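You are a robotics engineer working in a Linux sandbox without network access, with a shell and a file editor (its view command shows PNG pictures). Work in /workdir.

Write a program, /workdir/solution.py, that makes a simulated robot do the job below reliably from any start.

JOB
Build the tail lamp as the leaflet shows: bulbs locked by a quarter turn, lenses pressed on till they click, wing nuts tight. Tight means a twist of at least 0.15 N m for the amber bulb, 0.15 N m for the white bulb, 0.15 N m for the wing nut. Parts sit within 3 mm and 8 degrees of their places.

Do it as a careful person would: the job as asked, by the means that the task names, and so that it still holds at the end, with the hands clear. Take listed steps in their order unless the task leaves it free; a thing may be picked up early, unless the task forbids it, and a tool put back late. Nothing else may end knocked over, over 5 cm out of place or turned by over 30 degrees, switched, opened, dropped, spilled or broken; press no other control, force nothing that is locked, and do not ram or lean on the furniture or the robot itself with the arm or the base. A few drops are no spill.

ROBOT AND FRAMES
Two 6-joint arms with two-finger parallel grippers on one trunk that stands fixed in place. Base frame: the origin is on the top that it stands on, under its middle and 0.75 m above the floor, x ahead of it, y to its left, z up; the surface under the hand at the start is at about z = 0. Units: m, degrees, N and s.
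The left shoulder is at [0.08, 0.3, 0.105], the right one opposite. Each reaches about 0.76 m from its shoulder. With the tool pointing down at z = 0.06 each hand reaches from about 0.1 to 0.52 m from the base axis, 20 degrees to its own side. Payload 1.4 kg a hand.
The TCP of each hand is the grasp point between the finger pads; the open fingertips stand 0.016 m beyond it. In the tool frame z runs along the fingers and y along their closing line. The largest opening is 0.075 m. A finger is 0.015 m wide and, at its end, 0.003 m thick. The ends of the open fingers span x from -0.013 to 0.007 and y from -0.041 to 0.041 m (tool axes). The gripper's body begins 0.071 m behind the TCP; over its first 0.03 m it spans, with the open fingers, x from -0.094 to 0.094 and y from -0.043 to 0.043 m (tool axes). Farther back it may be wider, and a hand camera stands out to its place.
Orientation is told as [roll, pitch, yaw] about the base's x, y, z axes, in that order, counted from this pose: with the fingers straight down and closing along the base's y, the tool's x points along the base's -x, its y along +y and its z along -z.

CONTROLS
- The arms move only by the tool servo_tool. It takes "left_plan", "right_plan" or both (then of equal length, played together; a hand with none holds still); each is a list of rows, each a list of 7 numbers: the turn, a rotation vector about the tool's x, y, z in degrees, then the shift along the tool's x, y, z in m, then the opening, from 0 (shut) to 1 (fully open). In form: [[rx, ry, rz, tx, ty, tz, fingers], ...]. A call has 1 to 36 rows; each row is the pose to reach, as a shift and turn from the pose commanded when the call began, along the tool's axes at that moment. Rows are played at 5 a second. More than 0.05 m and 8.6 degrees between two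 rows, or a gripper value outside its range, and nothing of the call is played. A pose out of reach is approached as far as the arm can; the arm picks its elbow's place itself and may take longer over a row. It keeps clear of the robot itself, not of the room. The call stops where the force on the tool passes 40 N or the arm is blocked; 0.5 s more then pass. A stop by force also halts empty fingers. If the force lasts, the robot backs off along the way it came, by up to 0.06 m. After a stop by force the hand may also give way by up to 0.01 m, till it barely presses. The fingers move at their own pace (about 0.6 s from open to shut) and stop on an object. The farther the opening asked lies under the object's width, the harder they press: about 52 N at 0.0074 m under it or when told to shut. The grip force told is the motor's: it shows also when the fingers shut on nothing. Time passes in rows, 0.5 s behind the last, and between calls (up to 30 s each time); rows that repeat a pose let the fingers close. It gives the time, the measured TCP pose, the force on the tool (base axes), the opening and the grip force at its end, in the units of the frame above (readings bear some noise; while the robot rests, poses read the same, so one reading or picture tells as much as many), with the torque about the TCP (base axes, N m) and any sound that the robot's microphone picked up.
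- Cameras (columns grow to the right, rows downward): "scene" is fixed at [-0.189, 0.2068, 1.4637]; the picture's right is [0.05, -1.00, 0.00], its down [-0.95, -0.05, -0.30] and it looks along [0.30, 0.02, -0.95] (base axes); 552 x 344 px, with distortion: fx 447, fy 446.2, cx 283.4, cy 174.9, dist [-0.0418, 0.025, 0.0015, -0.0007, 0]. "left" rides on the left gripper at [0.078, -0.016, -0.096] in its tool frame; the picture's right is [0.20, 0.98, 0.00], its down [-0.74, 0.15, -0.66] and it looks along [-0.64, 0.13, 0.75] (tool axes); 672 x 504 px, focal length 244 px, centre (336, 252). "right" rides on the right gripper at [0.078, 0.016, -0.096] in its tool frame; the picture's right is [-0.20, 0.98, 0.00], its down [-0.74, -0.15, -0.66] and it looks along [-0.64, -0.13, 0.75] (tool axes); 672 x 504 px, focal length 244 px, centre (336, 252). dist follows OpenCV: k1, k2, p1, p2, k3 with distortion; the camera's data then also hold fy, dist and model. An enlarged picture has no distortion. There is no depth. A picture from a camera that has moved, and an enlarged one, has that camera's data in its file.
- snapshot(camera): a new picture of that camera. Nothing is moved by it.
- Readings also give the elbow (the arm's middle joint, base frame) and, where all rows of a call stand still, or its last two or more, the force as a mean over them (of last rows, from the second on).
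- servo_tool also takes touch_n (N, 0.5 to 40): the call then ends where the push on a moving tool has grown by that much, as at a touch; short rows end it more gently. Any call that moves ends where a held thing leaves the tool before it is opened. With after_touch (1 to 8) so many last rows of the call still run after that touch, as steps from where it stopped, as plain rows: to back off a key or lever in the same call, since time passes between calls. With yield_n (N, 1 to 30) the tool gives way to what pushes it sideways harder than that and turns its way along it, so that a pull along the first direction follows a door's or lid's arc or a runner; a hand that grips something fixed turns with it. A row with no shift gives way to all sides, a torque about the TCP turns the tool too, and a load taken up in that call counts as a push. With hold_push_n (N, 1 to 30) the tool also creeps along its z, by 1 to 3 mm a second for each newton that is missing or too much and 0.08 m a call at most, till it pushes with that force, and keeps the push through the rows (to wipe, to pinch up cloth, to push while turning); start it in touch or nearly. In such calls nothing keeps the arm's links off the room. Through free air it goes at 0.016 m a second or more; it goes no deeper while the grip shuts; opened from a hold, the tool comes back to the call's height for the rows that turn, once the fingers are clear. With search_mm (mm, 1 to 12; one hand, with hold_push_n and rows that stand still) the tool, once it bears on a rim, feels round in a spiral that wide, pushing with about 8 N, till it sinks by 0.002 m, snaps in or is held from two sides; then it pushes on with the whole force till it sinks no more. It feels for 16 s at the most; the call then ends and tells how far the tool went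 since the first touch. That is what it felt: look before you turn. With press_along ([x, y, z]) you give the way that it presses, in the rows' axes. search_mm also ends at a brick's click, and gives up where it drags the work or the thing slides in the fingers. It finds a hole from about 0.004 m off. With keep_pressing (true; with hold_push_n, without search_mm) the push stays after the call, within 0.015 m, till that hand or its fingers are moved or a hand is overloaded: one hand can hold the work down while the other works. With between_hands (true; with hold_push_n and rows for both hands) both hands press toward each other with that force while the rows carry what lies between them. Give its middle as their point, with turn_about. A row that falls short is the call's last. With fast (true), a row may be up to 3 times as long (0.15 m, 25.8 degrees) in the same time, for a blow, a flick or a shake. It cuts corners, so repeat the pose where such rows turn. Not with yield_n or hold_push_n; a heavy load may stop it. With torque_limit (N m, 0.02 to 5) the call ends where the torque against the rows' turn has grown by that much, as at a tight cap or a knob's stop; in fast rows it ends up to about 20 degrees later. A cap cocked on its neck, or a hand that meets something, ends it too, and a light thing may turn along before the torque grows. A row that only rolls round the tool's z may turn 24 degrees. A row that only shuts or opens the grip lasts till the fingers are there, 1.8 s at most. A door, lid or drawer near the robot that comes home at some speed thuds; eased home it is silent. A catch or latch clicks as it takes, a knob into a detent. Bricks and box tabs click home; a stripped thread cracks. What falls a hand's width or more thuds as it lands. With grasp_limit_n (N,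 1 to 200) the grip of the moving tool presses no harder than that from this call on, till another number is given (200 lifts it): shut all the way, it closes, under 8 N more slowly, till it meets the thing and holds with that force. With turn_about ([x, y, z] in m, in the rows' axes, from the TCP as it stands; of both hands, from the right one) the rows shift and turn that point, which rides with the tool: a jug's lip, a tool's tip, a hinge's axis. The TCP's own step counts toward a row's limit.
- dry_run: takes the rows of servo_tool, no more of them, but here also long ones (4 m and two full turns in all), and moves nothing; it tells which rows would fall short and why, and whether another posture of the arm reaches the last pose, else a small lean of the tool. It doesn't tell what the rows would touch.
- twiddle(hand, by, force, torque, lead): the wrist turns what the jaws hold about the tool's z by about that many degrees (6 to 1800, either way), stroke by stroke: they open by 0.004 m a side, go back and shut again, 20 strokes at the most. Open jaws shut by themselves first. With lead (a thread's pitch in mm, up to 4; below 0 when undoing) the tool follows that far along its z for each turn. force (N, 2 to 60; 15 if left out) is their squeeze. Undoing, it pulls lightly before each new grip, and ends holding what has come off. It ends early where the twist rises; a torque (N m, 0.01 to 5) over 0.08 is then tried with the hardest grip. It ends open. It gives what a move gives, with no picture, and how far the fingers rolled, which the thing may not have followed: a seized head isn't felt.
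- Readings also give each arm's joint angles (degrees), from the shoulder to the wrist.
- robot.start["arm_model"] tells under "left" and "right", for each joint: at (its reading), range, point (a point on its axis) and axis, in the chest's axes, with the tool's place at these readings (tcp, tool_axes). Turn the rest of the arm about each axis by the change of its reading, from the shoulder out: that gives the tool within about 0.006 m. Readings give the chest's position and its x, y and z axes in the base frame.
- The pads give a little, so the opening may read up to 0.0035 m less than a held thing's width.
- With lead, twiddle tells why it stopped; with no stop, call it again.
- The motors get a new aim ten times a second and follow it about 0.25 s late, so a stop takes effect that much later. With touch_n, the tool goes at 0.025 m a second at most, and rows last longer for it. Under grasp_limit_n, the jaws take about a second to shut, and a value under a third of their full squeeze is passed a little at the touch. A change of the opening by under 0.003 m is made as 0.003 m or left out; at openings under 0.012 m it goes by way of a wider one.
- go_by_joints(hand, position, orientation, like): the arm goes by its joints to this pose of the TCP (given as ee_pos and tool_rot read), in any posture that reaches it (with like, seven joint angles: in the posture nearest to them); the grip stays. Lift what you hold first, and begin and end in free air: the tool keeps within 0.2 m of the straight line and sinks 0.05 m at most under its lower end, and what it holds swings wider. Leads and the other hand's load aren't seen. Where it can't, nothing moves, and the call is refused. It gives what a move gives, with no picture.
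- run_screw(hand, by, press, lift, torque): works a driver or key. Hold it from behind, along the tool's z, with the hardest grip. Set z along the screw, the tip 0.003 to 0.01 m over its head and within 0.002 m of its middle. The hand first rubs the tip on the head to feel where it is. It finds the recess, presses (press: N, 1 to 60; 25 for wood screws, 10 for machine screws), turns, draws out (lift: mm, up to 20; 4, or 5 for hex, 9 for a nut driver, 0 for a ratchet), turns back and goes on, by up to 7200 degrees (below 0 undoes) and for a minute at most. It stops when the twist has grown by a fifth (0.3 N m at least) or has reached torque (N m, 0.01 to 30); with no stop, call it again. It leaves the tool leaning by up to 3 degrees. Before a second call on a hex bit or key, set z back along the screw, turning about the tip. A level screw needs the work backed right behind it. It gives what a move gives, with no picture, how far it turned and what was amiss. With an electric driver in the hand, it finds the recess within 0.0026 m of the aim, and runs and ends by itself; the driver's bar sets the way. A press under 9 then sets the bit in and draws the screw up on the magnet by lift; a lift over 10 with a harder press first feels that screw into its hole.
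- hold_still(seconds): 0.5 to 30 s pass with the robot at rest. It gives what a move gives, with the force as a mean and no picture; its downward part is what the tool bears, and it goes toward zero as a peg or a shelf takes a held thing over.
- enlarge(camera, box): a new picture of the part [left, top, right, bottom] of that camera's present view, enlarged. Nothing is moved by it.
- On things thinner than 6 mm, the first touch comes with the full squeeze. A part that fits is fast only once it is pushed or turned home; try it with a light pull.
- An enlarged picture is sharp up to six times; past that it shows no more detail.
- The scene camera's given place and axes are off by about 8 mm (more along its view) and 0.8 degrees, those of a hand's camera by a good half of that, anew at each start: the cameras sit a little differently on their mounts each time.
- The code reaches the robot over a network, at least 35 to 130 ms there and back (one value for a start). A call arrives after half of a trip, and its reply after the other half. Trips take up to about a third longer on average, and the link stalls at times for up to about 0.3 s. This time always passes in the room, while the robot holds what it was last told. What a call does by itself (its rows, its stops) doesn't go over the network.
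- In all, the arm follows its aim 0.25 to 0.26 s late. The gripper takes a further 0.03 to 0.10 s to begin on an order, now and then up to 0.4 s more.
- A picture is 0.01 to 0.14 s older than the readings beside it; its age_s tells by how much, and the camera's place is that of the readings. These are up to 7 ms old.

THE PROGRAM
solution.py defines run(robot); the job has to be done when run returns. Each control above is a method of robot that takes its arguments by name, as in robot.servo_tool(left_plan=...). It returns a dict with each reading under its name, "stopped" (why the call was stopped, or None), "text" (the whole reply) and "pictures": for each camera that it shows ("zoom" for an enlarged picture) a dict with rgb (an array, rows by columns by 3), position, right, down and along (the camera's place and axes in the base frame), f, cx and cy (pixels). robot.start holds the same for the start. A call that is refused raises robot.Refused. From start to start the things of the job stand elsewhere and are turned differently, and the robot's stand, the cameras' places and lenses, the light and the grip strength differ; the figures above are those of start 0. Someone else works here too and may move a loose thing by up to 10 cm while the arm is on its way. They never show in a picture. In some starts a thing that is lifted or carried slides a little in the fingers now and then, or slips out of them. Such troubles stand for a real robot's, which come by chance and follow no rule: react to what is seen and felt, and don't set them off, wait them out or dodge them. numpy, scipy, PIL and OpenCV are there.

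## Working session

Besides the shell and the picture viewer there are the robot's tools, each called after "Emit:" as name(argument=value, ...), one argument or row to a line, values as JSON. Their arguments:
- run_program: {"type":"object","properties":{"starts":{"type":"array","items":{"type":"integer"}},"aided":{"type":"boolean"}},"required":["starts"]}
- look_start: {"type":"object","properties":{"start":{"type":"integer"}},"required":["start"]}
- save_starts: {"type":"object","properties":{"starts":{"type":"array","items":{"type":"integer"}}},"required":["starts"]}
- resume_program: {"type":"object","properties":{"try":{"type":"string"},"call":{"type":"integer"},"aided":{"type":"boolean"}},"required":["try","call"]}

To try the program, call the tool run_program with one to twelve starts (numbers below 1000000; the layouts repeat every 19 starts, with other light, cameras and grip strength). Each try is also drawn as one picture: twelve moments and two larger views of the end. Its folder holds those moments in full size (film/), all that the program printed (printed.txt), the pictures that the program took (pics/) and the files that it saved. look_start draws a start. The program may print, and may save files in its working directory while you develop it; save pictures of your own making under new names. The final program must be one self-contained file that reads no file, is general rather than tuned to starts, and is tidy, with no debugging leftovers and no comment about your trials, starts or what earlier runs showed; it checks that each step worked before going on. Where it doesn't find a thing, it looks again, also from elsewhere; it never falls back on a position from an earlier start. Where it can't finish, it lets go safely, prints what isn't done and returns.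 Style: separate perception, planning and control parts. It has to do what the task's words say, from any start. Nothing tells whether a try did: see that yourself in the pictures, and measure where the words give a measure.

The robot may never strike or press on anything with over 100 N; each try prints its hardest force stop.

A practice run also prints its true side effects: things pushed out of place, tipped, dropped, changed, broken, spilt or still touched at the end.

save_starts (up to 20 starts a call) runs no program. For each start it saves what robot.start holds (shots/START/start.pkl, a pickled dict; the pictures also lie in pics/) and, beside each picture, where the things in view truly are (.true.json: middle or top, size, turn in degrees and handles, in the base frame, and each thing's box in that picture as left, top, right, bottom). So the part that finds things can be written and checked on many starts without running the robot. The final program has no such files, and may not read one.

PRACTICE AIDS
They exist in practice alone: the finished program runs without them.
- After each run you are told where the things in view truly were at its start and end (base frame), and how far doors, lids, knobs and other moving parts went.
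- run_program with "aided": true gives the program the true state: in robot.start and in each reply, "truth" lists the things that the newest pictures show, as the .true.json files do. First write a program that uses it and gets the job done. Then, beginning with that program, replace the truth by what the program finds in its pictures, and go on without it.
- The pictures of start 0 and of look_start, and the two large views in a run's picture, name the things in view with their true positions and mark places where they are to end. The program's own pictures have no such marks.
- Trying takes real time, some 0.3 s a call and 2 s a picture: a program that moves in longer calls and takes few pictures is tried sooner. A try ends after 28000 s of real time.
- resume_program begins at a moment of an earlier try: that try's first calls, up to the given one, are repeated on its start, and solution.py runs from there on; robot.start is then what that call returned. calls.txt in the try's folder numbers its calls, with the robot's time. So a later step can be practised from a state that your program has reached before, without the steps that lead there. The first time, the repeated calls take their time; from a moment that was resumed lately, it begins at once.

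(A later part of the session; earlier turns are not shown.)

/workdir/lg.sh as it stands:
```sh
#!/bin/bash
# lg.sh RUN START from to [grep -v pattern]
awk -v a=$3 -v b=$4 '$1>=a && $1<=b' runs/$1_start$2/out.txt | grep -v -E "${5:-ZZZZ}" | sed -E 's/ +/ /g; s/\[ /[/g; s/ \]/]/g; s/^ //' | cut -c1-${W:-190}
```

```bash
cd /workdir && W=170 ./lg.sh 040 60 515 562 'fit |settle|next_move|   push' | head -40; echo; W=230 ./lg.sh 040 65 274 300 'fit housing|settle' | head -40
```

```text
515 773.1 >> perform HOP red lens[-193 -203 25] left g1 final=True cost 0.4 to [-0. -0. -90. 0. 0. 40.] q [-79. 32. 82. 51. -4. 10.] red lens y0.0
521 781.8 come_down left red lens[-193 -203 25] [119. 119.5 -15.7 -193.3 -199.9 41.3] 0.075 -> None
521 781.8 ST come_down l tcp [-193.2 -199.5 40.8] w 74.9 slack [-0.3 -0.1 0.3 -0.2 -0. 0.2] F [0.7 -2.4 0.5] T [0.07 0.01 0.03]
522 783.6 close_on left red lens[-193 -203 25] . 45 -> None
522 783.6 ST close_on l tcp [-193.4 -199.5 40.7] w 55.1 slack [-0.2 -0.1 0.3 -0.2 -0. 0.3] F [0.3 -0.1 1.] T [0.02 -0.01 0.06]
534 796.5 line_up left red lens y0.0 [-0. -0. -90. 0. 0. 46.] -> None
534 796.5 ST line_up l tcp [-0.4 2.7 90.5] w 55.1 slack [-0.3 0. 0.3 -0.3 0.1 -0.3] F [-1.5 2. -1.4] T [-0.01 -0.04 0.] load [0.9 0.2 -90.1 0. -0.6 49.7]
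535 798.8 sink left 0.007 . -> 0.004084
535 798.8 ST sink l tcp [-0.6 2.6 86.5] w 55.1 slack [-0.2 1.2 0.3 -0.3 0.1 -0.3] F [-0.4 0.5 2.] T [0.04 0.03 0.01] load [0.8 1. -90.1 -0.5 -0.3 45.6]
536 800.0 ST push l tcp [-0.9 3. 84.1] w 55.1 slack [-0. 1. 0.5 0.1 -0.1 0.1] F [-1.2 0.1 1.5] T [0.01 -0.03 -0.01] load [0.8 1.5 -90.1 -1. 0.3 43.2]
537 801.2 ST push l tcp [0.7 2.8 78.1] w 55.1 slack [-0.1 1.2 0.9 0.9 -0. -0.1] F [0.9 -0.6 1.] T [0.05 0.04 0.03] load [0.8 1.9 -90. 0.4 0.4 37.2]
537 801.2 goes_in left red lens y0.0 -> True
537 801.2 ST goes_in l tcp [0.7 2.8 78.1] w 55.1 slack [-0.1 1.2 0.9 0.9 -0. -0.1] F [0.9 -0.6 1.] T [0.05 0.04 0.03] load [0.8 1.9 -90. 0.4 0.4 37.2]
538 802.6 ST push l tcp [0.4 2.6 77.3] w 55.1 slack [0. 2.5 1.4 0.3 -0. 0.] F [0.4 -0.7 7.] T [-0.06 -0.03 0.02] load [0.8 2.1 -90. -0. 0.2 36.4]
539 804.2 ST push l tcp [0.2 2.4 76.2] w 55.1 slack [0. 3.8 2.6 0.4 -0.1 0.] F [-1.1 1.4 14.5] T [-0.28 -0.25 0.01] load [0.9 2.2 -90.1 -0.2 0.1 35.3]
540 805.8 ST push l tcp [0.4 3. 75.7] w 55.1 slack [-0.2 5.3 3.7 0.4 -0. 0.] F [-3.9 2.5 18.7] T [-0.41 -0.45 -0.02] load [0.9 2.4 -90.1 -0.1 0.7 34.8]
541 807.4 ST push l tcp [-1.4 3.2 71.] w 55.1 slack [0.1 6.2 4.5 0.6 -0.1 0.1] F [-1.4 1.9 22.9] T [-0.51 -0.56 0.] load [0.9 3.3 -90.2 -2.4 1.4 30.1]
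542 809.0 ST push l tcp [-2. 3.9 69.6] w 55.1 slack [-0.2 8.1 5.6 0.2 -0.1 0.1] F [-2.7 2.7 30.3] T [-0.69 -0.72 -0.02] load [0.9 3.7 -90.2 -3.1 2.2 28.7]
542 809.0 snaps_home left . -> False
543 811.4 << servo_tool heard: snap
545 814.6 >> fasten red lens[0 0 63] red lens y0.0
549 821.6 ST push l tcp [-5.5 1.8 103.6] w 19.5 slack [0.1 2.1 1.1 0. 0. 0.] F [-1.6 2.2 7.1] T [0. -0.03 -0.03]
550 823.2 ST push l tcp [-5.2 2.2 103.1] w 19.5 slack [-0.1 3.9 2.5 -0.1 0.1 -0.1] F [-0.1 0.1 15.7] T [0.02 0.03 0.04]
551 824.8 ST push l tcp [-5.6 2.1 102.4] w 19.5 slack [0. 5.3 3.5 -0.2 0.1 0.] F [-0.7 0.6 19.8] T [-0.08 -0.04 -0.01]
552 826.4 ST push l tcp [-6. 2.1 98.5] w 19.5 slack [-0. 5.9 4.9 -0.7 0.1 -0.] F [-2.5 1.7 24.2] T [-0.15 -0.07 0.]
553 828.0 ST push l tcp [-7.2 2.8 96.6] w 19.5 slack [-0.1 8. 5.4 -1. 0.2 -0.1] F [-2.2 2.6 30.8] T [-0.26 -0.07 0.]
553 828.0 snaps_home left . -> False
555 831.8 press_lens red lens[0 0 63] -> (left False)
557 831.8 inspect left red lens[0 0 60] 0.0015 -> [-0. -0.2 -90.2 -0. 0.2 35.2]
557 831.8 CHECKPOINT seat9 rss 365
557 831.8 >> fill white lens y-0.062
557 831.8 >> examine HOP white lens[-75 -195 25] left g1 final=True cost 0.5 to [-0. -0. -90. 0. -62. 40.] q [-64. 39. 71. 55. -0. -2.]
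559 835.0 review . . -> ()
560 835.0 >> examine HOP white lens[-76 -195 25] right g1 final=True cost 0.5 to [0. 0. 90. 0. -62. 40.] q [43. -1. 125. 42. -3. 15.]

274 415.7 fit reflector 583 0.69 [-0. -0.05 0. 0.06 -0.26 0.25]
274 415.7 inspect left reflector[0 -62 39] 0.0015 -> [0. -0.1 -45.3 0.1 -62.3 32.2]
274 415.7 CHECKPOINT seat4 rss 355
274 415.7 >> fill amber bulb y0.062
274 415.7 next_move -> SHOVE amber bulb[-204 259 11] left [-0. -60. 0.] q [-14. 1. 143. 67. 7. -46.]
274 415.7 >> examine SHOVE amber bulb[-204 259 11] left [-0. -60. 0.] q [-14. 1. 143. 67. 7. -46.]
274 415.7 next_move -> SHOVE amber bulb[-204 259 11] left [-0. -60. 0.] q [-14. 0. 142. 68. 7. -47.]
274 415.7 >> perform SHOVE amber bulb[-204 259 11] left [-0. -60. 0.] q [-14. 0. 142. 68. 7. -47.] amber bulb y0.062
275 429.8 << servo_tool left hand out of reach, approached as far as the arm can: row 15 (row 15: the arm would meet the robot's body; short by 0.004 m and 1.0 degrees)
275 429.8 !! come_down the arm could not follow
275 429.8 !! shove the arm could not follow
275 429.8 !! perform the arm could not follow
275 429.8 >> recover amber bulb y0.062
277 431.7 back_off left -> None
277 431.7 ST back_off l tcp [-183.4 283.3 57.2] w 0.0 slack [0.1 0. 0. 0. 0.1 -0.1] F [-0.6 0.8 -0.1] T [-0.02 0.01 -0.03]
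277 431.7 next_move -> SHOVE amber bulb[-204 259 11] left [-0. -60. 0.] q [-14. 0. 142. 68. 7. -47.]
277 431.7 >> examine SHOVE amber bulb[-204 259 11] left [-0. -60. 0.] q [-14. 0. 142. 68. 7. -47.]
277 431.7 next_move -> SHOVE amber bulb[-204 259 11] left [-0. -60. 0.] q [-14. 0. 142. 68. 7. -47.]
277 431.7 >> perform SHOVE amber bulb[-204 259 11] left [-0. -60. 0.] q [-14. 0. 142. 68. 7. -47.] amber bulb y0.062
280 445.1 fit amber_bulb 164 0.87 [-0.12 -0.04 1.83 -0.62 -0.75 0.01]
284 451.8 sink left 0.001938 . -> 8.73e-05
284 451.8 ST sink l tcp [-197.5 289.6 19.] w 0.0 slack [0.2 1.4 1. -0.3 -0.4 -0.2] F [1.7 -0.9 9.1] T [0.11 -0.14 -0.13]
284 451.8 come_down left amber bulb[-204 259 11] [40.4 -150.8 -29.6 -196.8 289.8 17.9] 0 -> None
284 451.8 ST come_down l tcp [-197.5 289.6 19.] w 0.0 slack [0.2 1.4 1. -0.3 -0.4 -0.2] F [1.7 -0.9 9.1] T [0.11 -0.14 -0.13]
287 459.5 shove SHOVE amber bulb[-204 211 11] left [-0. -60. 0.] q [-14. 0. 142. 68. 7. -47.] -> None
287 459.5 ST shove l tcp [-194.1 238.2 57.] w 0.0 slack [0.4 -1.4 -0.9 1.1 0.6 0.5] F [-0.9 -0.8 -3.5] T [-0.04 -0.05 0.06]
287 459.5 next_move -> HOP amber bulb[-204 211 11] left g9 final=True cost 1.5 to [0. 0. -45. 0. 62. 38.] q [-66. 14. 127. 68. 2. 6.]
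287 459.5 >> examine HOP amber bulb[-204 211 11] left g9 final=True cost 1.5 to [0. 0. -45. 0. 62. 38.] q [-66. 14. 127. 68. 2. 6.]
290 466.3 fit amber_bulb 27 0.04 [0. 0. -3.08 2.05 -4.94 0.]
290 466.3 fit white_bulb 35 1.0 [0. 0. -0.56 -3.26 -3.92 0.]
290 466.3 review . . -> (amber bulb[-204 211 11])
290 466.3 >> search amber bulb[-204 211 11]
294 472.4 fit amber_bulb 46 0.52 [0. 0. 0. 4.82 4.83 0.]
294 472.4 fit amber_bulb 33 0.58 [0. 0. 0. 3.24 -0.02 0.]
294 472.4 fit amber_bulb 0 0.0 [0. 0. 0. 0. 0. 0.]
294 472.4 fit amber_bulb 0 0.0 [0. 0. 0. 0. 0. 0.]
294 472.4 fit amber_bulb 0 0.0 [0. 0. 0. 0. 0. 0.]
294 472.4 look_for amber bulb (. .) . -> None
296 476.6 fit amber_bulb 39 1.0 [0. 0. 7.69 -1.68 1.32 0.]
296 476.6 fit amber_bulb 36 1.0 [0. 0. 10.7 -0.03 3.42 0.]
```

```bash
cd /workdir && wc -l src/*.py && cat src/o_fitter.py
```

```text
   113 src/a_geometry.py
    69 src/b_kinematics.py
   134 src/c_solids.py
   363 src/d_models.py
   265 src/e_outline.py
   120 src/f_calibration.py
   130 src/g_eyes.py
   159 src/h_charts.py
   167 src/i_scout.py
   128 src/k_paths.py
   275 src/l_routes.py
   209 src/m_arm.py
   167 src/n_hands.py
   154 src/o_fitter.py
   225 src/z_job.py
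  2678 total


# ======================================================================================
# Control: setting parts in, pressing them home and turning them tight
# ======================================================================================

class Fitter:
    """Works at the housing. Every step is measured against the housing itself."""

    FLEX = 0.17 * MM
    PECKS = MM * np.array([(0, 0, 0), (0, 0, 0), (1.2, 0, 0), (-1.2, 0, 0), (0, 1.2, 0), (0, -1.2, 0)])
    PITCH = {NUT: 1 * MM, AMBER_BULB: 4 * MM, WHITE_BULB: 4 * MM}
    STIFF, TIGHT = 0.25, 0.42

    def __init__(self, planner, eyes, hands):
        self.planner, self.eyes, self.hands = planner, eyes, hands

    def sight(self, arm, y):
        self.eyes.anchor(arm, self.eyes.view(arm, np.array((0, 0.6 * y, FLOOR)), 0.13))
        if arm.load:
            self.eyes.measure_load(arm)

    @staticmethod
    def height(arm, force=0.0):
        """How high the load's underside is; under a push the arm bends and reads too low."""
        return (arm.tool @ arm.load.pose)[2, 3] + Fitter.FLEX * force

    def line_up(self, arm, seat, mouth):
        """Holds the load just over a pose, so that it gets there when the shoulder alone lowers it."""
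        def over(height):
            slope = arm.jacobian(arm.load.pose[:3, 3])[:, 1]
            return nudged(mouth, slope / slope[5] * height) @ inv(arm.load.pose)

        arm.glide(over(0.004), 0.008, rest=2)
        for _ in range(3):
            self.sight(arm, seat.y)
            before = arm.reading
            arm.settle(over(0.003), arm.load.pose[:3, 3], heading=seat.heading)
            if arm.reading is before:
                break

    def goes_in(self, arm, seat):
        point, inside = arm.load.pose[:3, 3], max(seat.mouth - 0.0035, (seat.mouth + seat.rest) / 2)
        self.hands.sink(arm, 0.007, point)
        for force in seat.pushes:
            self.hands.push(arm, force, point, 0.4)
            if self.height(arm, force) < inside:
                return True
        return False

    def set_in(self, arm, seat, yaw):
        """Brings the load down into its seat; where it catches, it is lifted, measured again and tried a little aside."""
        load = arm.load
        self.hands.travel_to(arm, flat(0, seat.y, yaw, seat.approach) @ inv(load.pose))
        self.sight(arm, seat.y)
        arm.glide(flat(0, seat.y, yaw, seat.approach - 0.002) @ inv(load.pose), 0.008)
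        for peck in self.PECKS:
            self.line_up(arm, seat, shifted(flat(0, seat.y, yaw, seat.mouth), peck))
            if self.goes_in(arm, seat):
                if self.height(arm) > seat.rest + 0.002:
                    arm.glide(shifted(arm.tool, EZ * (seat.rest + MM - self.height(arm))), 0.006, learn=False)
                return
            arm.relax()
            self.hands.rise(arm, 0.01)
        raise Trouble(f"the {seat.kind.name} would not go in")

    def leave(self, arm, seat):
        """Lets go of the load in its seat and lifts the hand off."""
        part = arm.load.part
        arm.relax()
        self.hands.let_go(arm, seat.release)
        part.pose, part.fitted = flat(0, seat.y, yaw_of(part.pose), seat.home if part.fast else seat.rest), True
        self.hands.rise(arm, Planner.HOVER)

    def snaps_home(self, arm, point):
        before = arm.snaps
        for force in (8, 14, 20, 26, 32):
            self.hands.push(arm, force, point, 0.6)
            if arm.snaps > before:
                return True
        return False

    def touch_down(self, part, at, opening, yaws):
        """Brings the fingertips of whichever hand suits best just over a point of a part."""
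        axes = [tool_axes(yaw * DEG, lean * DEG) for yaw in yaws for lean in (0, 10, 20, 30)]
        arm, tool = self.planner.stance([pose(at + EZ * 0.004 - R[:, 2] * FINGERTIP, R) for R in axes], opening)
        arm.opening = opening
        self.hands.travel_to(arm, shifted(tool, EZ * Planner.LIFT))
        self.sight(arm, at[1])
        arm.glide(tool, 0.008)
        return arm

    def press_seal(self, part):
        """Presses the seal's two cross bars down with the open fingers."""
        arm = self.touch_down(part, EZ * (part.pose[2, 3] + 0.003), 0.059, (0, 180))
        for force in (5, 12, 20, 28):
            self.hands.push(arm, force, EZ * FINGERTIP)
        arm.relax()
        self.hands.rise(arm, Planner.HOVER)
        return arm

    def press_lens(self, part):
        """Presses on a lens with the fingertips; gives the arm, and whether the lens has clicked."""
        arm = self.touch_down(part, part.pose[:3, 3] + EZ * 0.052, 0.02, range(0, 360, 30))
        snapped = self.snaps_home(arm, EZ * FINGERTIP)
        arm.relax()
        self.hands.rise(arm, 0.02)
        return arm, snapped

    def stroke(self, part, seat, wanted):
        """Turns a part clockwise in one grip; gives the arm, and whether the part stood tight from the start of it."""
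        arm, tools = self.planner.stroke(part, wanted)
        grasp = part.kind.turning_grasps[0]
        arm.opening = grasp.opening
        self.hands.travel_to(arm, shifted(tools[0], EZ * Planner.LIFT))
        self.eyes.anchor(arm, self.eyes.view(arm, part.pose[:3, 3], 0.08))
        if part.kind.folds and abs(self.eyes.measure_heading(arm, part)) > 14 * DEG:
            return arm, False
        arm.glide(tools[0], 0.008)
        arm.settle(tools[0], tolerance=1.5 * MM, heading=3 * DEG, tries=2)
        self.hands.close_on(arm, part, grasp, 30)
        start, lead = arm.tool, self.PITCH[part.kind] / (2 * np.pi)
        path = [shifted(tool, (start - tools[0])[:3, 3] - EZ * (MM + lead * Planner.STEP * k)) for k, tool in enumerate(tools)]
        try:
            arm.follow(arm.joints_for(np.array(path[1:])), learn=False, torque_limit=self.STIFF)
            stiff = arm.torque[2] > self.STIFF
        except Interrupted:
            stiff = True
        before, after = (np.arctan2(tool[1, 1], tool[0, 1]) for tool in (start, arm.tool))
        turned = (before - after + 0.5) % (2 * np.pi) - 0.5 - stiff * 30 * DEG
        tight = stiff and turned < 20 * DEG and self.resists(arm, part)
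        part.pose = flat(0, seat.y, yaw_of(part.pose) - turned, max(seat.home, part.pose[2, 3] - lead * turned))
        arm.relax()
        arm.grip(grasp.opening)
        self.hands.rise(arm, Planner.LIFT)
        return arm, tight

    def resists(self, arm, part):
        """Whether a gripped part stands against some degrees more with the twist of a tight one."""
        axis, start = pose(part.pose[:3, 3]), arm.tool
        for degrees in (3, 6, 10, 14):
            arm.glide(axis @ flat(0, 0, -degrees * DEG) @ inv(axis) @ start, learn=False, rest=2)
            if arm.torque[2] > self.TIGHT:
                return True
        return False

    def tighten(self, part, seat):
        """Turns a bulb or a nut, stroke by stroke, till it is tight; gives the arm that did it."""
        wanted, strokes = (180 * DEG, 50) if part.kind is NUT else (135 * DEG, 5)
        for _ in range(strokes):
            arm, tight = self.stroke(part, seat, wanted)
            if tight:
                return arm
        raise Trouble(f"the {part.kind.name} does not get tight")
```

```bash
cd /workdir && cat src/z_job.py
```

```text
# ======================================================================================
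# The job
# ======================================================================================

class Job:
    PATIENCE, SEARCHES = 10, 2

    def __init__(self, robot):
        model, chest = robot.start["arm_model"], np.array(robot.start["chest position"])
        self.calibration = Calibration({side: (chest + model[side]["point"][0]) * (1, 1, 0) for side in SIDES})
        self.bench = Bench()
        self.arms = {side: Arm(robot, side, self.calibration) for side in SIDES}
        self.eyes = Eyes(robot, self.bench, self.calibration)
        self.scout = Scout(self.bench, self.calibration, self.eyes)
        self.planner = Planner(self.bench, self.calibration, self.arms)
        self.hands = Hands(self.arms, self.planner, self.eyes)
        self.fitter = Fitter(self.planner, self.eyes, self.hands)
        self.to_do = list(SEATS)

    # ---- looking

    def shoot(self, arm):
        return self.scout.shoot(arm, self.planner.other(arm))

    def sweep(self, lean=15 * DEG):
        """Wide pictures of the whole table from both hands."""
        for arm in self.arms.values():
            arm.opening = FULL_OPENING
            self.hands.move(arm, perch(0, 0.17, 0.195, lean))
        return [self.shoot(arm) for arm in self.arms.values() for _ in self.hands.sweep(arm, lean)]

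    def glance(self, point):
        """A wide picture from high over a point, if a hand can get there."""
        for arm in sorted(self.arms.values(), key=lambda arm: norm(arm.foot[:3, 3] - point)
                          - 0.2 * (arm.side in self.hands.working)):
            if self.hands.look_at(arm, point, distances=(0.13, 0.16, 0.2)):
                return [self.shoot(arm)]
        return []

    def survey(self):
        """Finds the housing and all that stands round it, and measures the arms against the housing."""
        shots = [self.shoot(arm) for arm in self.arms.values()] + self.sweep()
        for arm in self.arms.values():
            self.eyes.measure_fingertips(arm)
        if not self.scout.find_housing(shots):
            self.calibration.start_from(np.eye(4))
            shots += self.sweep(30 * DEG)
            if not self.scout.find_housing(shots):
                raise Trouble("the housing was not found")
        self.scout.take_stock(shots)
        for arm in self.arms.values():
            for joints in self.planner.varied_outlooks(arm, EZ * FLOOR, 4):
                if self.hands.reaches(arm, joints):
                    self.eyes.anchor(arm, self.eyes.view(arm))

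    def search(self, part):
        """Looks for a part round where it last was; tells whether it was found."""
        shots = []
        for corner in square(part.middle, 0.05)[[0, 2, 1, 3]]:
            shots += self.glance(np.r_[corner, 0.02])
            if len(shots) > 1 and self.scout.find_again(part, shots):
                return True
        return False

    def search_or_forget(self, part):
        if not self.search(part):
            self.bench.things.remove(part)

    def search_everywhere(self, kind):
        """Looks over the whole table again and, if no part of a kind shows, from over each stretch of it."""
        shots = self.sweep()
        self.scout.take_stock(shots)
        if not self.bench.loose(kind):
            for x, y in itertools.product((0.25, 0.45), (-0.5, -0.25, 0, 0.25, 0.5)):
                shots += self.glance(apply(self.calibration.base, (x, y, 0.02)))
            self.scout.take_stock(shots)

    def examine(self, move):
        """Looks closely at a part and its neighbours with the hand that is to move it."""
        arm, part = move.arm, move.part
        if not self.hands.look_at(arm, part.middle, like=arm.joints_for(move.start)):
            return
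        gone = self.scout.review(self.shoot(arm), part.middle)
        unclear = part not in gone and self.eyes.measure(arm, part, 3 * MM, 0.003 / part.kind.reach).score < Eyes.GOOD
        for thing in gone:
            if thing is not part:
                self.search(thing)
        if unclear or part in gone:
            self.search_or_forget(part)
        if unclear:
            raise Trouble(f"the {part.kind.name} was not seen clearly")

    def viewpoints(self, point):
        """Brings one hand after the other to different outlooks on a point, and yields the arm at each."""
        for arm in sorted(self.arms.values(), key=lambda arm: norm(arm.foot[:3, 3] - point)):
            for joints in self.planner.varied_outlooks(arm, point, 2):
                if self.hands.reaches(arm, joints):
                    yield arm

    def inspect(self, part, doubt, viewpoints):
        """The pose of a part in the housing from the first viewpoint that shows it; None if none does."""
        poses = (self.eyes.inspect(arm, part, doubt) for arm in viewpoints)
        return next((T for T in poses if T is not None), None)

    # ---- building

    def perform(self, move, seat):
        """Makes a move; a lens that it brings to its seat is pressed on in the same grip."""
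        arm, part = move.arm, move.part
        if isinstance(move, Shove):
            self.hands.shove(move)
            return
        self.hands.take(move)
        if not move.final:
            self.hands.put_down(arm, move.target)
            return
        self.fitter.set_in(arm, seat, yaw_of(move.target))
        try:
            part.fast = part.kind in LENSES and self.fitter.snaps_home(arm, arm.load.pose[:3, 3])
        finally:
            self.fitter.leave(arm, seat)

    def fasten(self, part, seat):
        """Presses or turns a part home as its kind needs, and checks that it sits there."""
        arm = self.arms[min(self.hands.working)]
        if part.kind is SEAL:
            arm = self.fitter.press_seal(part)
        elif part.kind.turning_grasps:
            arm = self.fitter.tighten(part, seat)
            part.fast = part.pose[2, 3] < seat.home + 2 * MM
        elif part.kind in LENSES and not part.fast:
            arm, part.fast = self.fitter.press_lens(part)
        part.pose = flat(0, seat.y, yaw_of(part.pose), seat.home)
        seen = self.inspect(part, 1.5 * MM, itertools.chain([arm], () if part.fast else self.viewpoints(part.middle)))
        if not (part.fast if seen is None else seat.holds(seen, 1.7 * MM + part.fast * 1.3 * MM)):
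            raise Trouble(f"the {part.kind.name} does not sit home in its place")

    def reconsider(self, part, seat):
        """After a mishap at a seat: a part that is not well in it counts as loose again, or as lost."""
        seen = self.inspect(part, 3 * MM, self.viewpoints(part.middle))
        if seen is not None and seat.holds(seen, seat.rest - seat.home + 2 * MM):
            part.pose = flat(0, seat.y, yaw_of(seen), np.clip(seen[2, 3], seat.home, seat.rest))
            part.fast = part.fast and seen[2, 3] < seat.home + 2 * MM
        elif part.fast:
            return
        elif seen is not None:
            part.pose, part.fitted = seen, False
        else:
            self.search(part)

    def recover(self, seat):
        """Gets the hands clear and empty after a mishap, and finds out where the parts are."""
        for arm in self.arms.values():
            lost = self.hands.back_off(arm) if arm.side in self.hands.working else None
            if lost and lost.kind is seat.kind and norm(lost.middle[:2] - (0, seat.y)) < 0.02:
                lost.pose, lost.fitted = flat(0, seat.y, yaw_of(lost.pose), seat.rest), True
            elif lost:
                lost.pose = shifted(lost.pose, -EZ * lost.pose[2, 3])
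                self.search_or_forget(lost)
            elif arm.load:
                self.hands.put_down(arm, self.planner.stop_for(arm))
        if self.bench.part_in(seat):
            self.reconsider(self.bench.part_in(seat), seat)

    def fill(self, seat):
        """Works at a seat, planning anew after every look, move and mishap, till a part sits home in it."""
        done, failed, examined, shaken, searches = [], [], [], False, 0
        for _ in range(50):
            move = None
            try:
                if shaken:
                    self.recover(seat)
                    examined, shaken = [], False
                if self.bench.part_in(seat):
                    self.fasten(self.bench.part_in(seat), seat)
                    return
                move = self.planner.next_move(seat, done, failed)
                if move is None and searches == self.SEARCHES:
                    break
                if move is None:
                    searches += 1
                    self.search_everywhere(seat.kind)
                elif (move.part, move.arm) in examined:
                    self.perform(move, seat)
                    done, examined = done + [move], []
                else:
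                    examined.append((move.part, move.arm))
                    self.examine(move)
            except Trouble:
                failed, shaken = failed + [move], True
                if len(failed) >= self.PATIENCE:
                    raise
        raise Trouble(f"no way was found to bring a {seat.kind.name} to its place")

    def assemble(self):
        while self.to_do:
            self.fill(self.to_do[0])
            self.to_do.pop(0)

    def withdraw(self):
        """Puts down what a hand still holds and parks both arms."""
        for arm in sorted(self.arms.values(), key=lambda arm: arm.side not in self.hands.working):
            for _ in range(3):
                try:
                    self.hands.back_off(arm)
                    if arm.load:
                        self.hands.put_down(arm, self.planner.stop_for(arm))
                    self.hands.park(arm, self.planner.other(arm).joints)
                    break
                except Trouble as trouble:
                    print(f"The {arm.side} arm is not clear yet: {trouble}.")


def run(robot):
    job = Job(robot)
    try:
        job.survey()
        job.assemble()
        print("The tail lamp is built.")
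    except Exception as trouble:
        print(f"Stopped: {trouble}. Not fitted: {', '.join(seat.kind.name for seat in job.to_do)}.")
    finally:
        job.withdraw()
```

```bash
cd /workdir && cat src/n_hands.py
```

```text
# ======================================================================================
# Control: going, taking and putting down
# ======================================================================================

class Hands:
    """The basic skills. One arm works at a time while the other is parked."""

    def __init__(self, arms, planner, eyes):
        self.arms, self.planner, self.eyes = arms, planner, eyes
        self.working, self.engaged = set(), None

    def engage(self, arm):
        """Makes sure of an arm's aim, which a stop of the other arm may have changed."""
        arm.aim_known &= arm is self.engaged
        self.engaged = arm
        arm.take_aim()

    def move(self, arm, goal):
        self.engage(arm)
        arm.correction = np.eye(4)
        arm.follow(self.planner.space(arm).path(arm.joints, goal), rest=2)

    def park(self, arm, other_goal):
        self.move(arm, self.planner.parking(arm, other_goal))
        self.working.discard(arm.side)

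    def travel(self, arm, goal):
        other = self.planner.other(arm)
        if other.side in self.working or self.planner.elbow_room(arm, goal, other.joints) < 2 * Space.TRAVEL_GAP:
            self.park(other, goal)
        self.working.add(arm.side)
        self.move(arm, goal)

    def reaches(self, arm, goal):
        """Travels to a goal if there is a free way; tells whether there was."""
        try:
            self.travel(arm, goal)
        except Blocked:
            return False
        return True

    def travel_to(self, arm, tool):
        arm.correction = np.eye(4)
        goal = arm.joints_for(tool)
        if not joint_room(goal) > 0:
            raise Trouble("the place is out of reach")
        self.travel(arm, goal)

    def look_at(self, arm, point, **options):
        """Brings the camera over a point; tells whether it could."""
        arm.correction = np.eye(4)
        return any(self.reaches(arm, joints) for joints in self.planner.outlooks(arm, point, **options)[:15:5])

    def sweep(self, arm, lean):
        """Swings the drawn-in hand round high over the table, looking to either side; yields at each halt."""
        self.engage(arm)
        outward = 1 if arm.side == "left" else -1
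        for roll, swings in ((90, (-55, -25, 5, 35, 65, 95)), (-90, (70, 40, 10, -20, -50)), (0, (50,))):
            for swing in swings:
                arm.follow([perch(outward * swing * DEG, 0.17, 0.195, lean, outward * roll * DEG)], 0.045, 8 * DEG)
                yield
        self.working.add(arm.side)

    def rise(self, arm, height, pace=0.012):
        arm.glide(shifted(arm.tool, EZ * height), pace)

    def close_on(self, arm, part, grasp, squeeze):
        arm.grip(0, squeeze)
        if not grasp.width - 4.5 * MM < arm.width < grasp.width + 2.5 * MM:
            width = arm.width
            arm.grip(grasp.opening)
            raise Trouble(f"the fingers closed to {width / MM:.0f} mm on the {part.kind.name}")

    def come_down(self, arm, part, tool, opening):
        """Brings the fingers to a pose beside a part, measuring the part once more on the way.

        Fingertips that drag cannot be centred, so they go the last of the way to the table afterwards.
        """
        beside, arm.opening = inv(part.pose) @ tool, opening
        self.travel_to(arm, shifted(tool, EZ * Planner.HOVER))
        arm.glide(shifted(tool, EZ * 0.018), rest=2)
        if self.eyes.measure(arm, part, 1.5 * MM, 1.5 * DEG).score < Eyes.GOOD:
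            raise Trouble(f"the {part.kind.name} is not where it was")
        goal, balls = part.pose @ beside, gripper_balls(opening)
        spare = max(0, 3.5 * MM - (apply(goal, balls[:, :3])[:, 2] - balls[:, 3]).min())
        goal = shifted(goal, EZ * spare)
        arm.glide(goal, 0.006)
        arm.settle(goal, tolerance=1.0 * MM, height=1.0 * MM, heading=1.5 * DEG, tries=4)
        if norm((arm.tool - goal)[:3, 3]) > 3.5 * MM:
            raise Trouble(f"the fingers did not get down beside the {part.kind.name}")
        depth = spare + (arm.tool - goal)[2, 3]
        if spare > MM and depth > 0.5 * MM:
            self.sink(arm, depth + 0.5 * MM, EZ * FINGERTIP)

    def take(self, hop):
        """Grips a part and lifts it."""
        arm, part, grasp = hop.arm, hop.part, hop.grasp
        twin = inv(part.pose) @ hop.source
        self.come_down(arm, part, hop.start, grasp.opening)
        self.close_on(arm, part, grasp, part.kind.squeeze)
        held, meant = inv(arm.tool) @ part.pose @ twin, inv(grasp.tool)
        held[:3, :3] = rot(EY * rotvec(held[:3, :3] @ meant[:3, :3].T)[1]) @ meant[:3, :3]
        held[1, 3] = meant[1, 3]
        arm.load = Load(part, grasp, hop.source, held, held, arm.width)
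        self.rise(arm, Planner.HOVER)

    def shove(self, shove):
        arm, part = shove.arm, shove.part
        self.come_down(arm, part, shove.start, 0.0)
        arm.glide(shifted(arm.tool, shove.way), 0.006, learn=False)
        part.pose = shifted(part.pose, 0.8 * shove.way)
        arm.glide(shifted(arm.tool, 0.15 * -shove.way), 0.006)
        self.rise(arm, Planner.HOVER)

    def let_go(self, arm, opening):
        load = arm.load
        load.part.pose = arm.tool @ load.pose
        arm.grip(opening)
        arm.load = None

    def sink(self, arm, depth, point):
        """Lowers the tool by the shoulder alone, which does not sway it. Gives how far it went."""
        before = apply(arm.tool, point)[2]
        arm.follow([arm.joints + np.eye(6)[1] * depth / -arm.jacobian(point)[5, 1]], 0.003, rest=2, learn=False)
        return before - apply(arm.tool, point)[2]

    def push(self, arm, force, point, seconds=1.0):
        """Builds up a downward push at a point that rides with the tool."""
        load = arm.jacobian(point)[5] * -force / Arm.STIFFNESS
        aim = arm.motor_angles(arm.joints) + load
        aim[1] += arm.friction[1][1]
        arm.steer(aim, 0.012, rest=int(seconds * 5))

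    def put_down(self, arm, target):
        """Sets the load on the table."""
        load = arm.load
        self.travel_to(arm, shifted(target @ inv(load.pose), EZ * Planner.HOVER))
        self.eyes.measure_load(arm)
        arm.glide(shifted(target @ inv(load.pose), EZ * 0.003), 0.008)
        self.sink(arm, 0.005, load.pose[:3, 3])
        arm.relax()
        self.let_go(arm, load.grasp.opening)
        load.part.pose = load.part.kind.settled(pose((*load.part.pose[:2, 3], target[2, 3]), target[:3, :3]))
        self.rise(arm, Planner.HOVER)

    def back_off(self, arm):
        """After a step has failed: takes the push off, lifts the hand clear and gives the part that it has lost."""
        self.engage(arm)
        load, lost = arm.load, None
        if load:
            arm.grip(0, load.part.kind.squeeze)
            if abs(arm.width - load.width) > 3 * MM:
                self.let_go(arm, load.grasp.opening)
                lost = load.part
        arm.relax()
        if not arm.load and arm.opening < arm.width - 2 * MM:
            arm.grip(arm.width + 8 * MM)
        for bias in (1, 1, 0.002, 0.002, 0.002):
            space, outward = self.planner.space(arm), unit((arm.tool - arm.foot)[:3, 3] * (1, 1, 0))
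            tools = np.array([shifted(arm.tool, 0.015 * unit(EZ + aside * outward)) for aside in (0, 1, -1)])
            q = np.nan_to_num(arm.joints_for(tools))
            merits = np.where((space.room(q) > 0) & (space.leeway(q) > 0), space.gaps(q) + (bias, 0, 0), -1)
            if space.gaps(arm.joints[None])[0] < Space.TRAVEL_GAP and merits.max() > -1:
                arm.glide(tools[merits.argmax()])
        return lost
```

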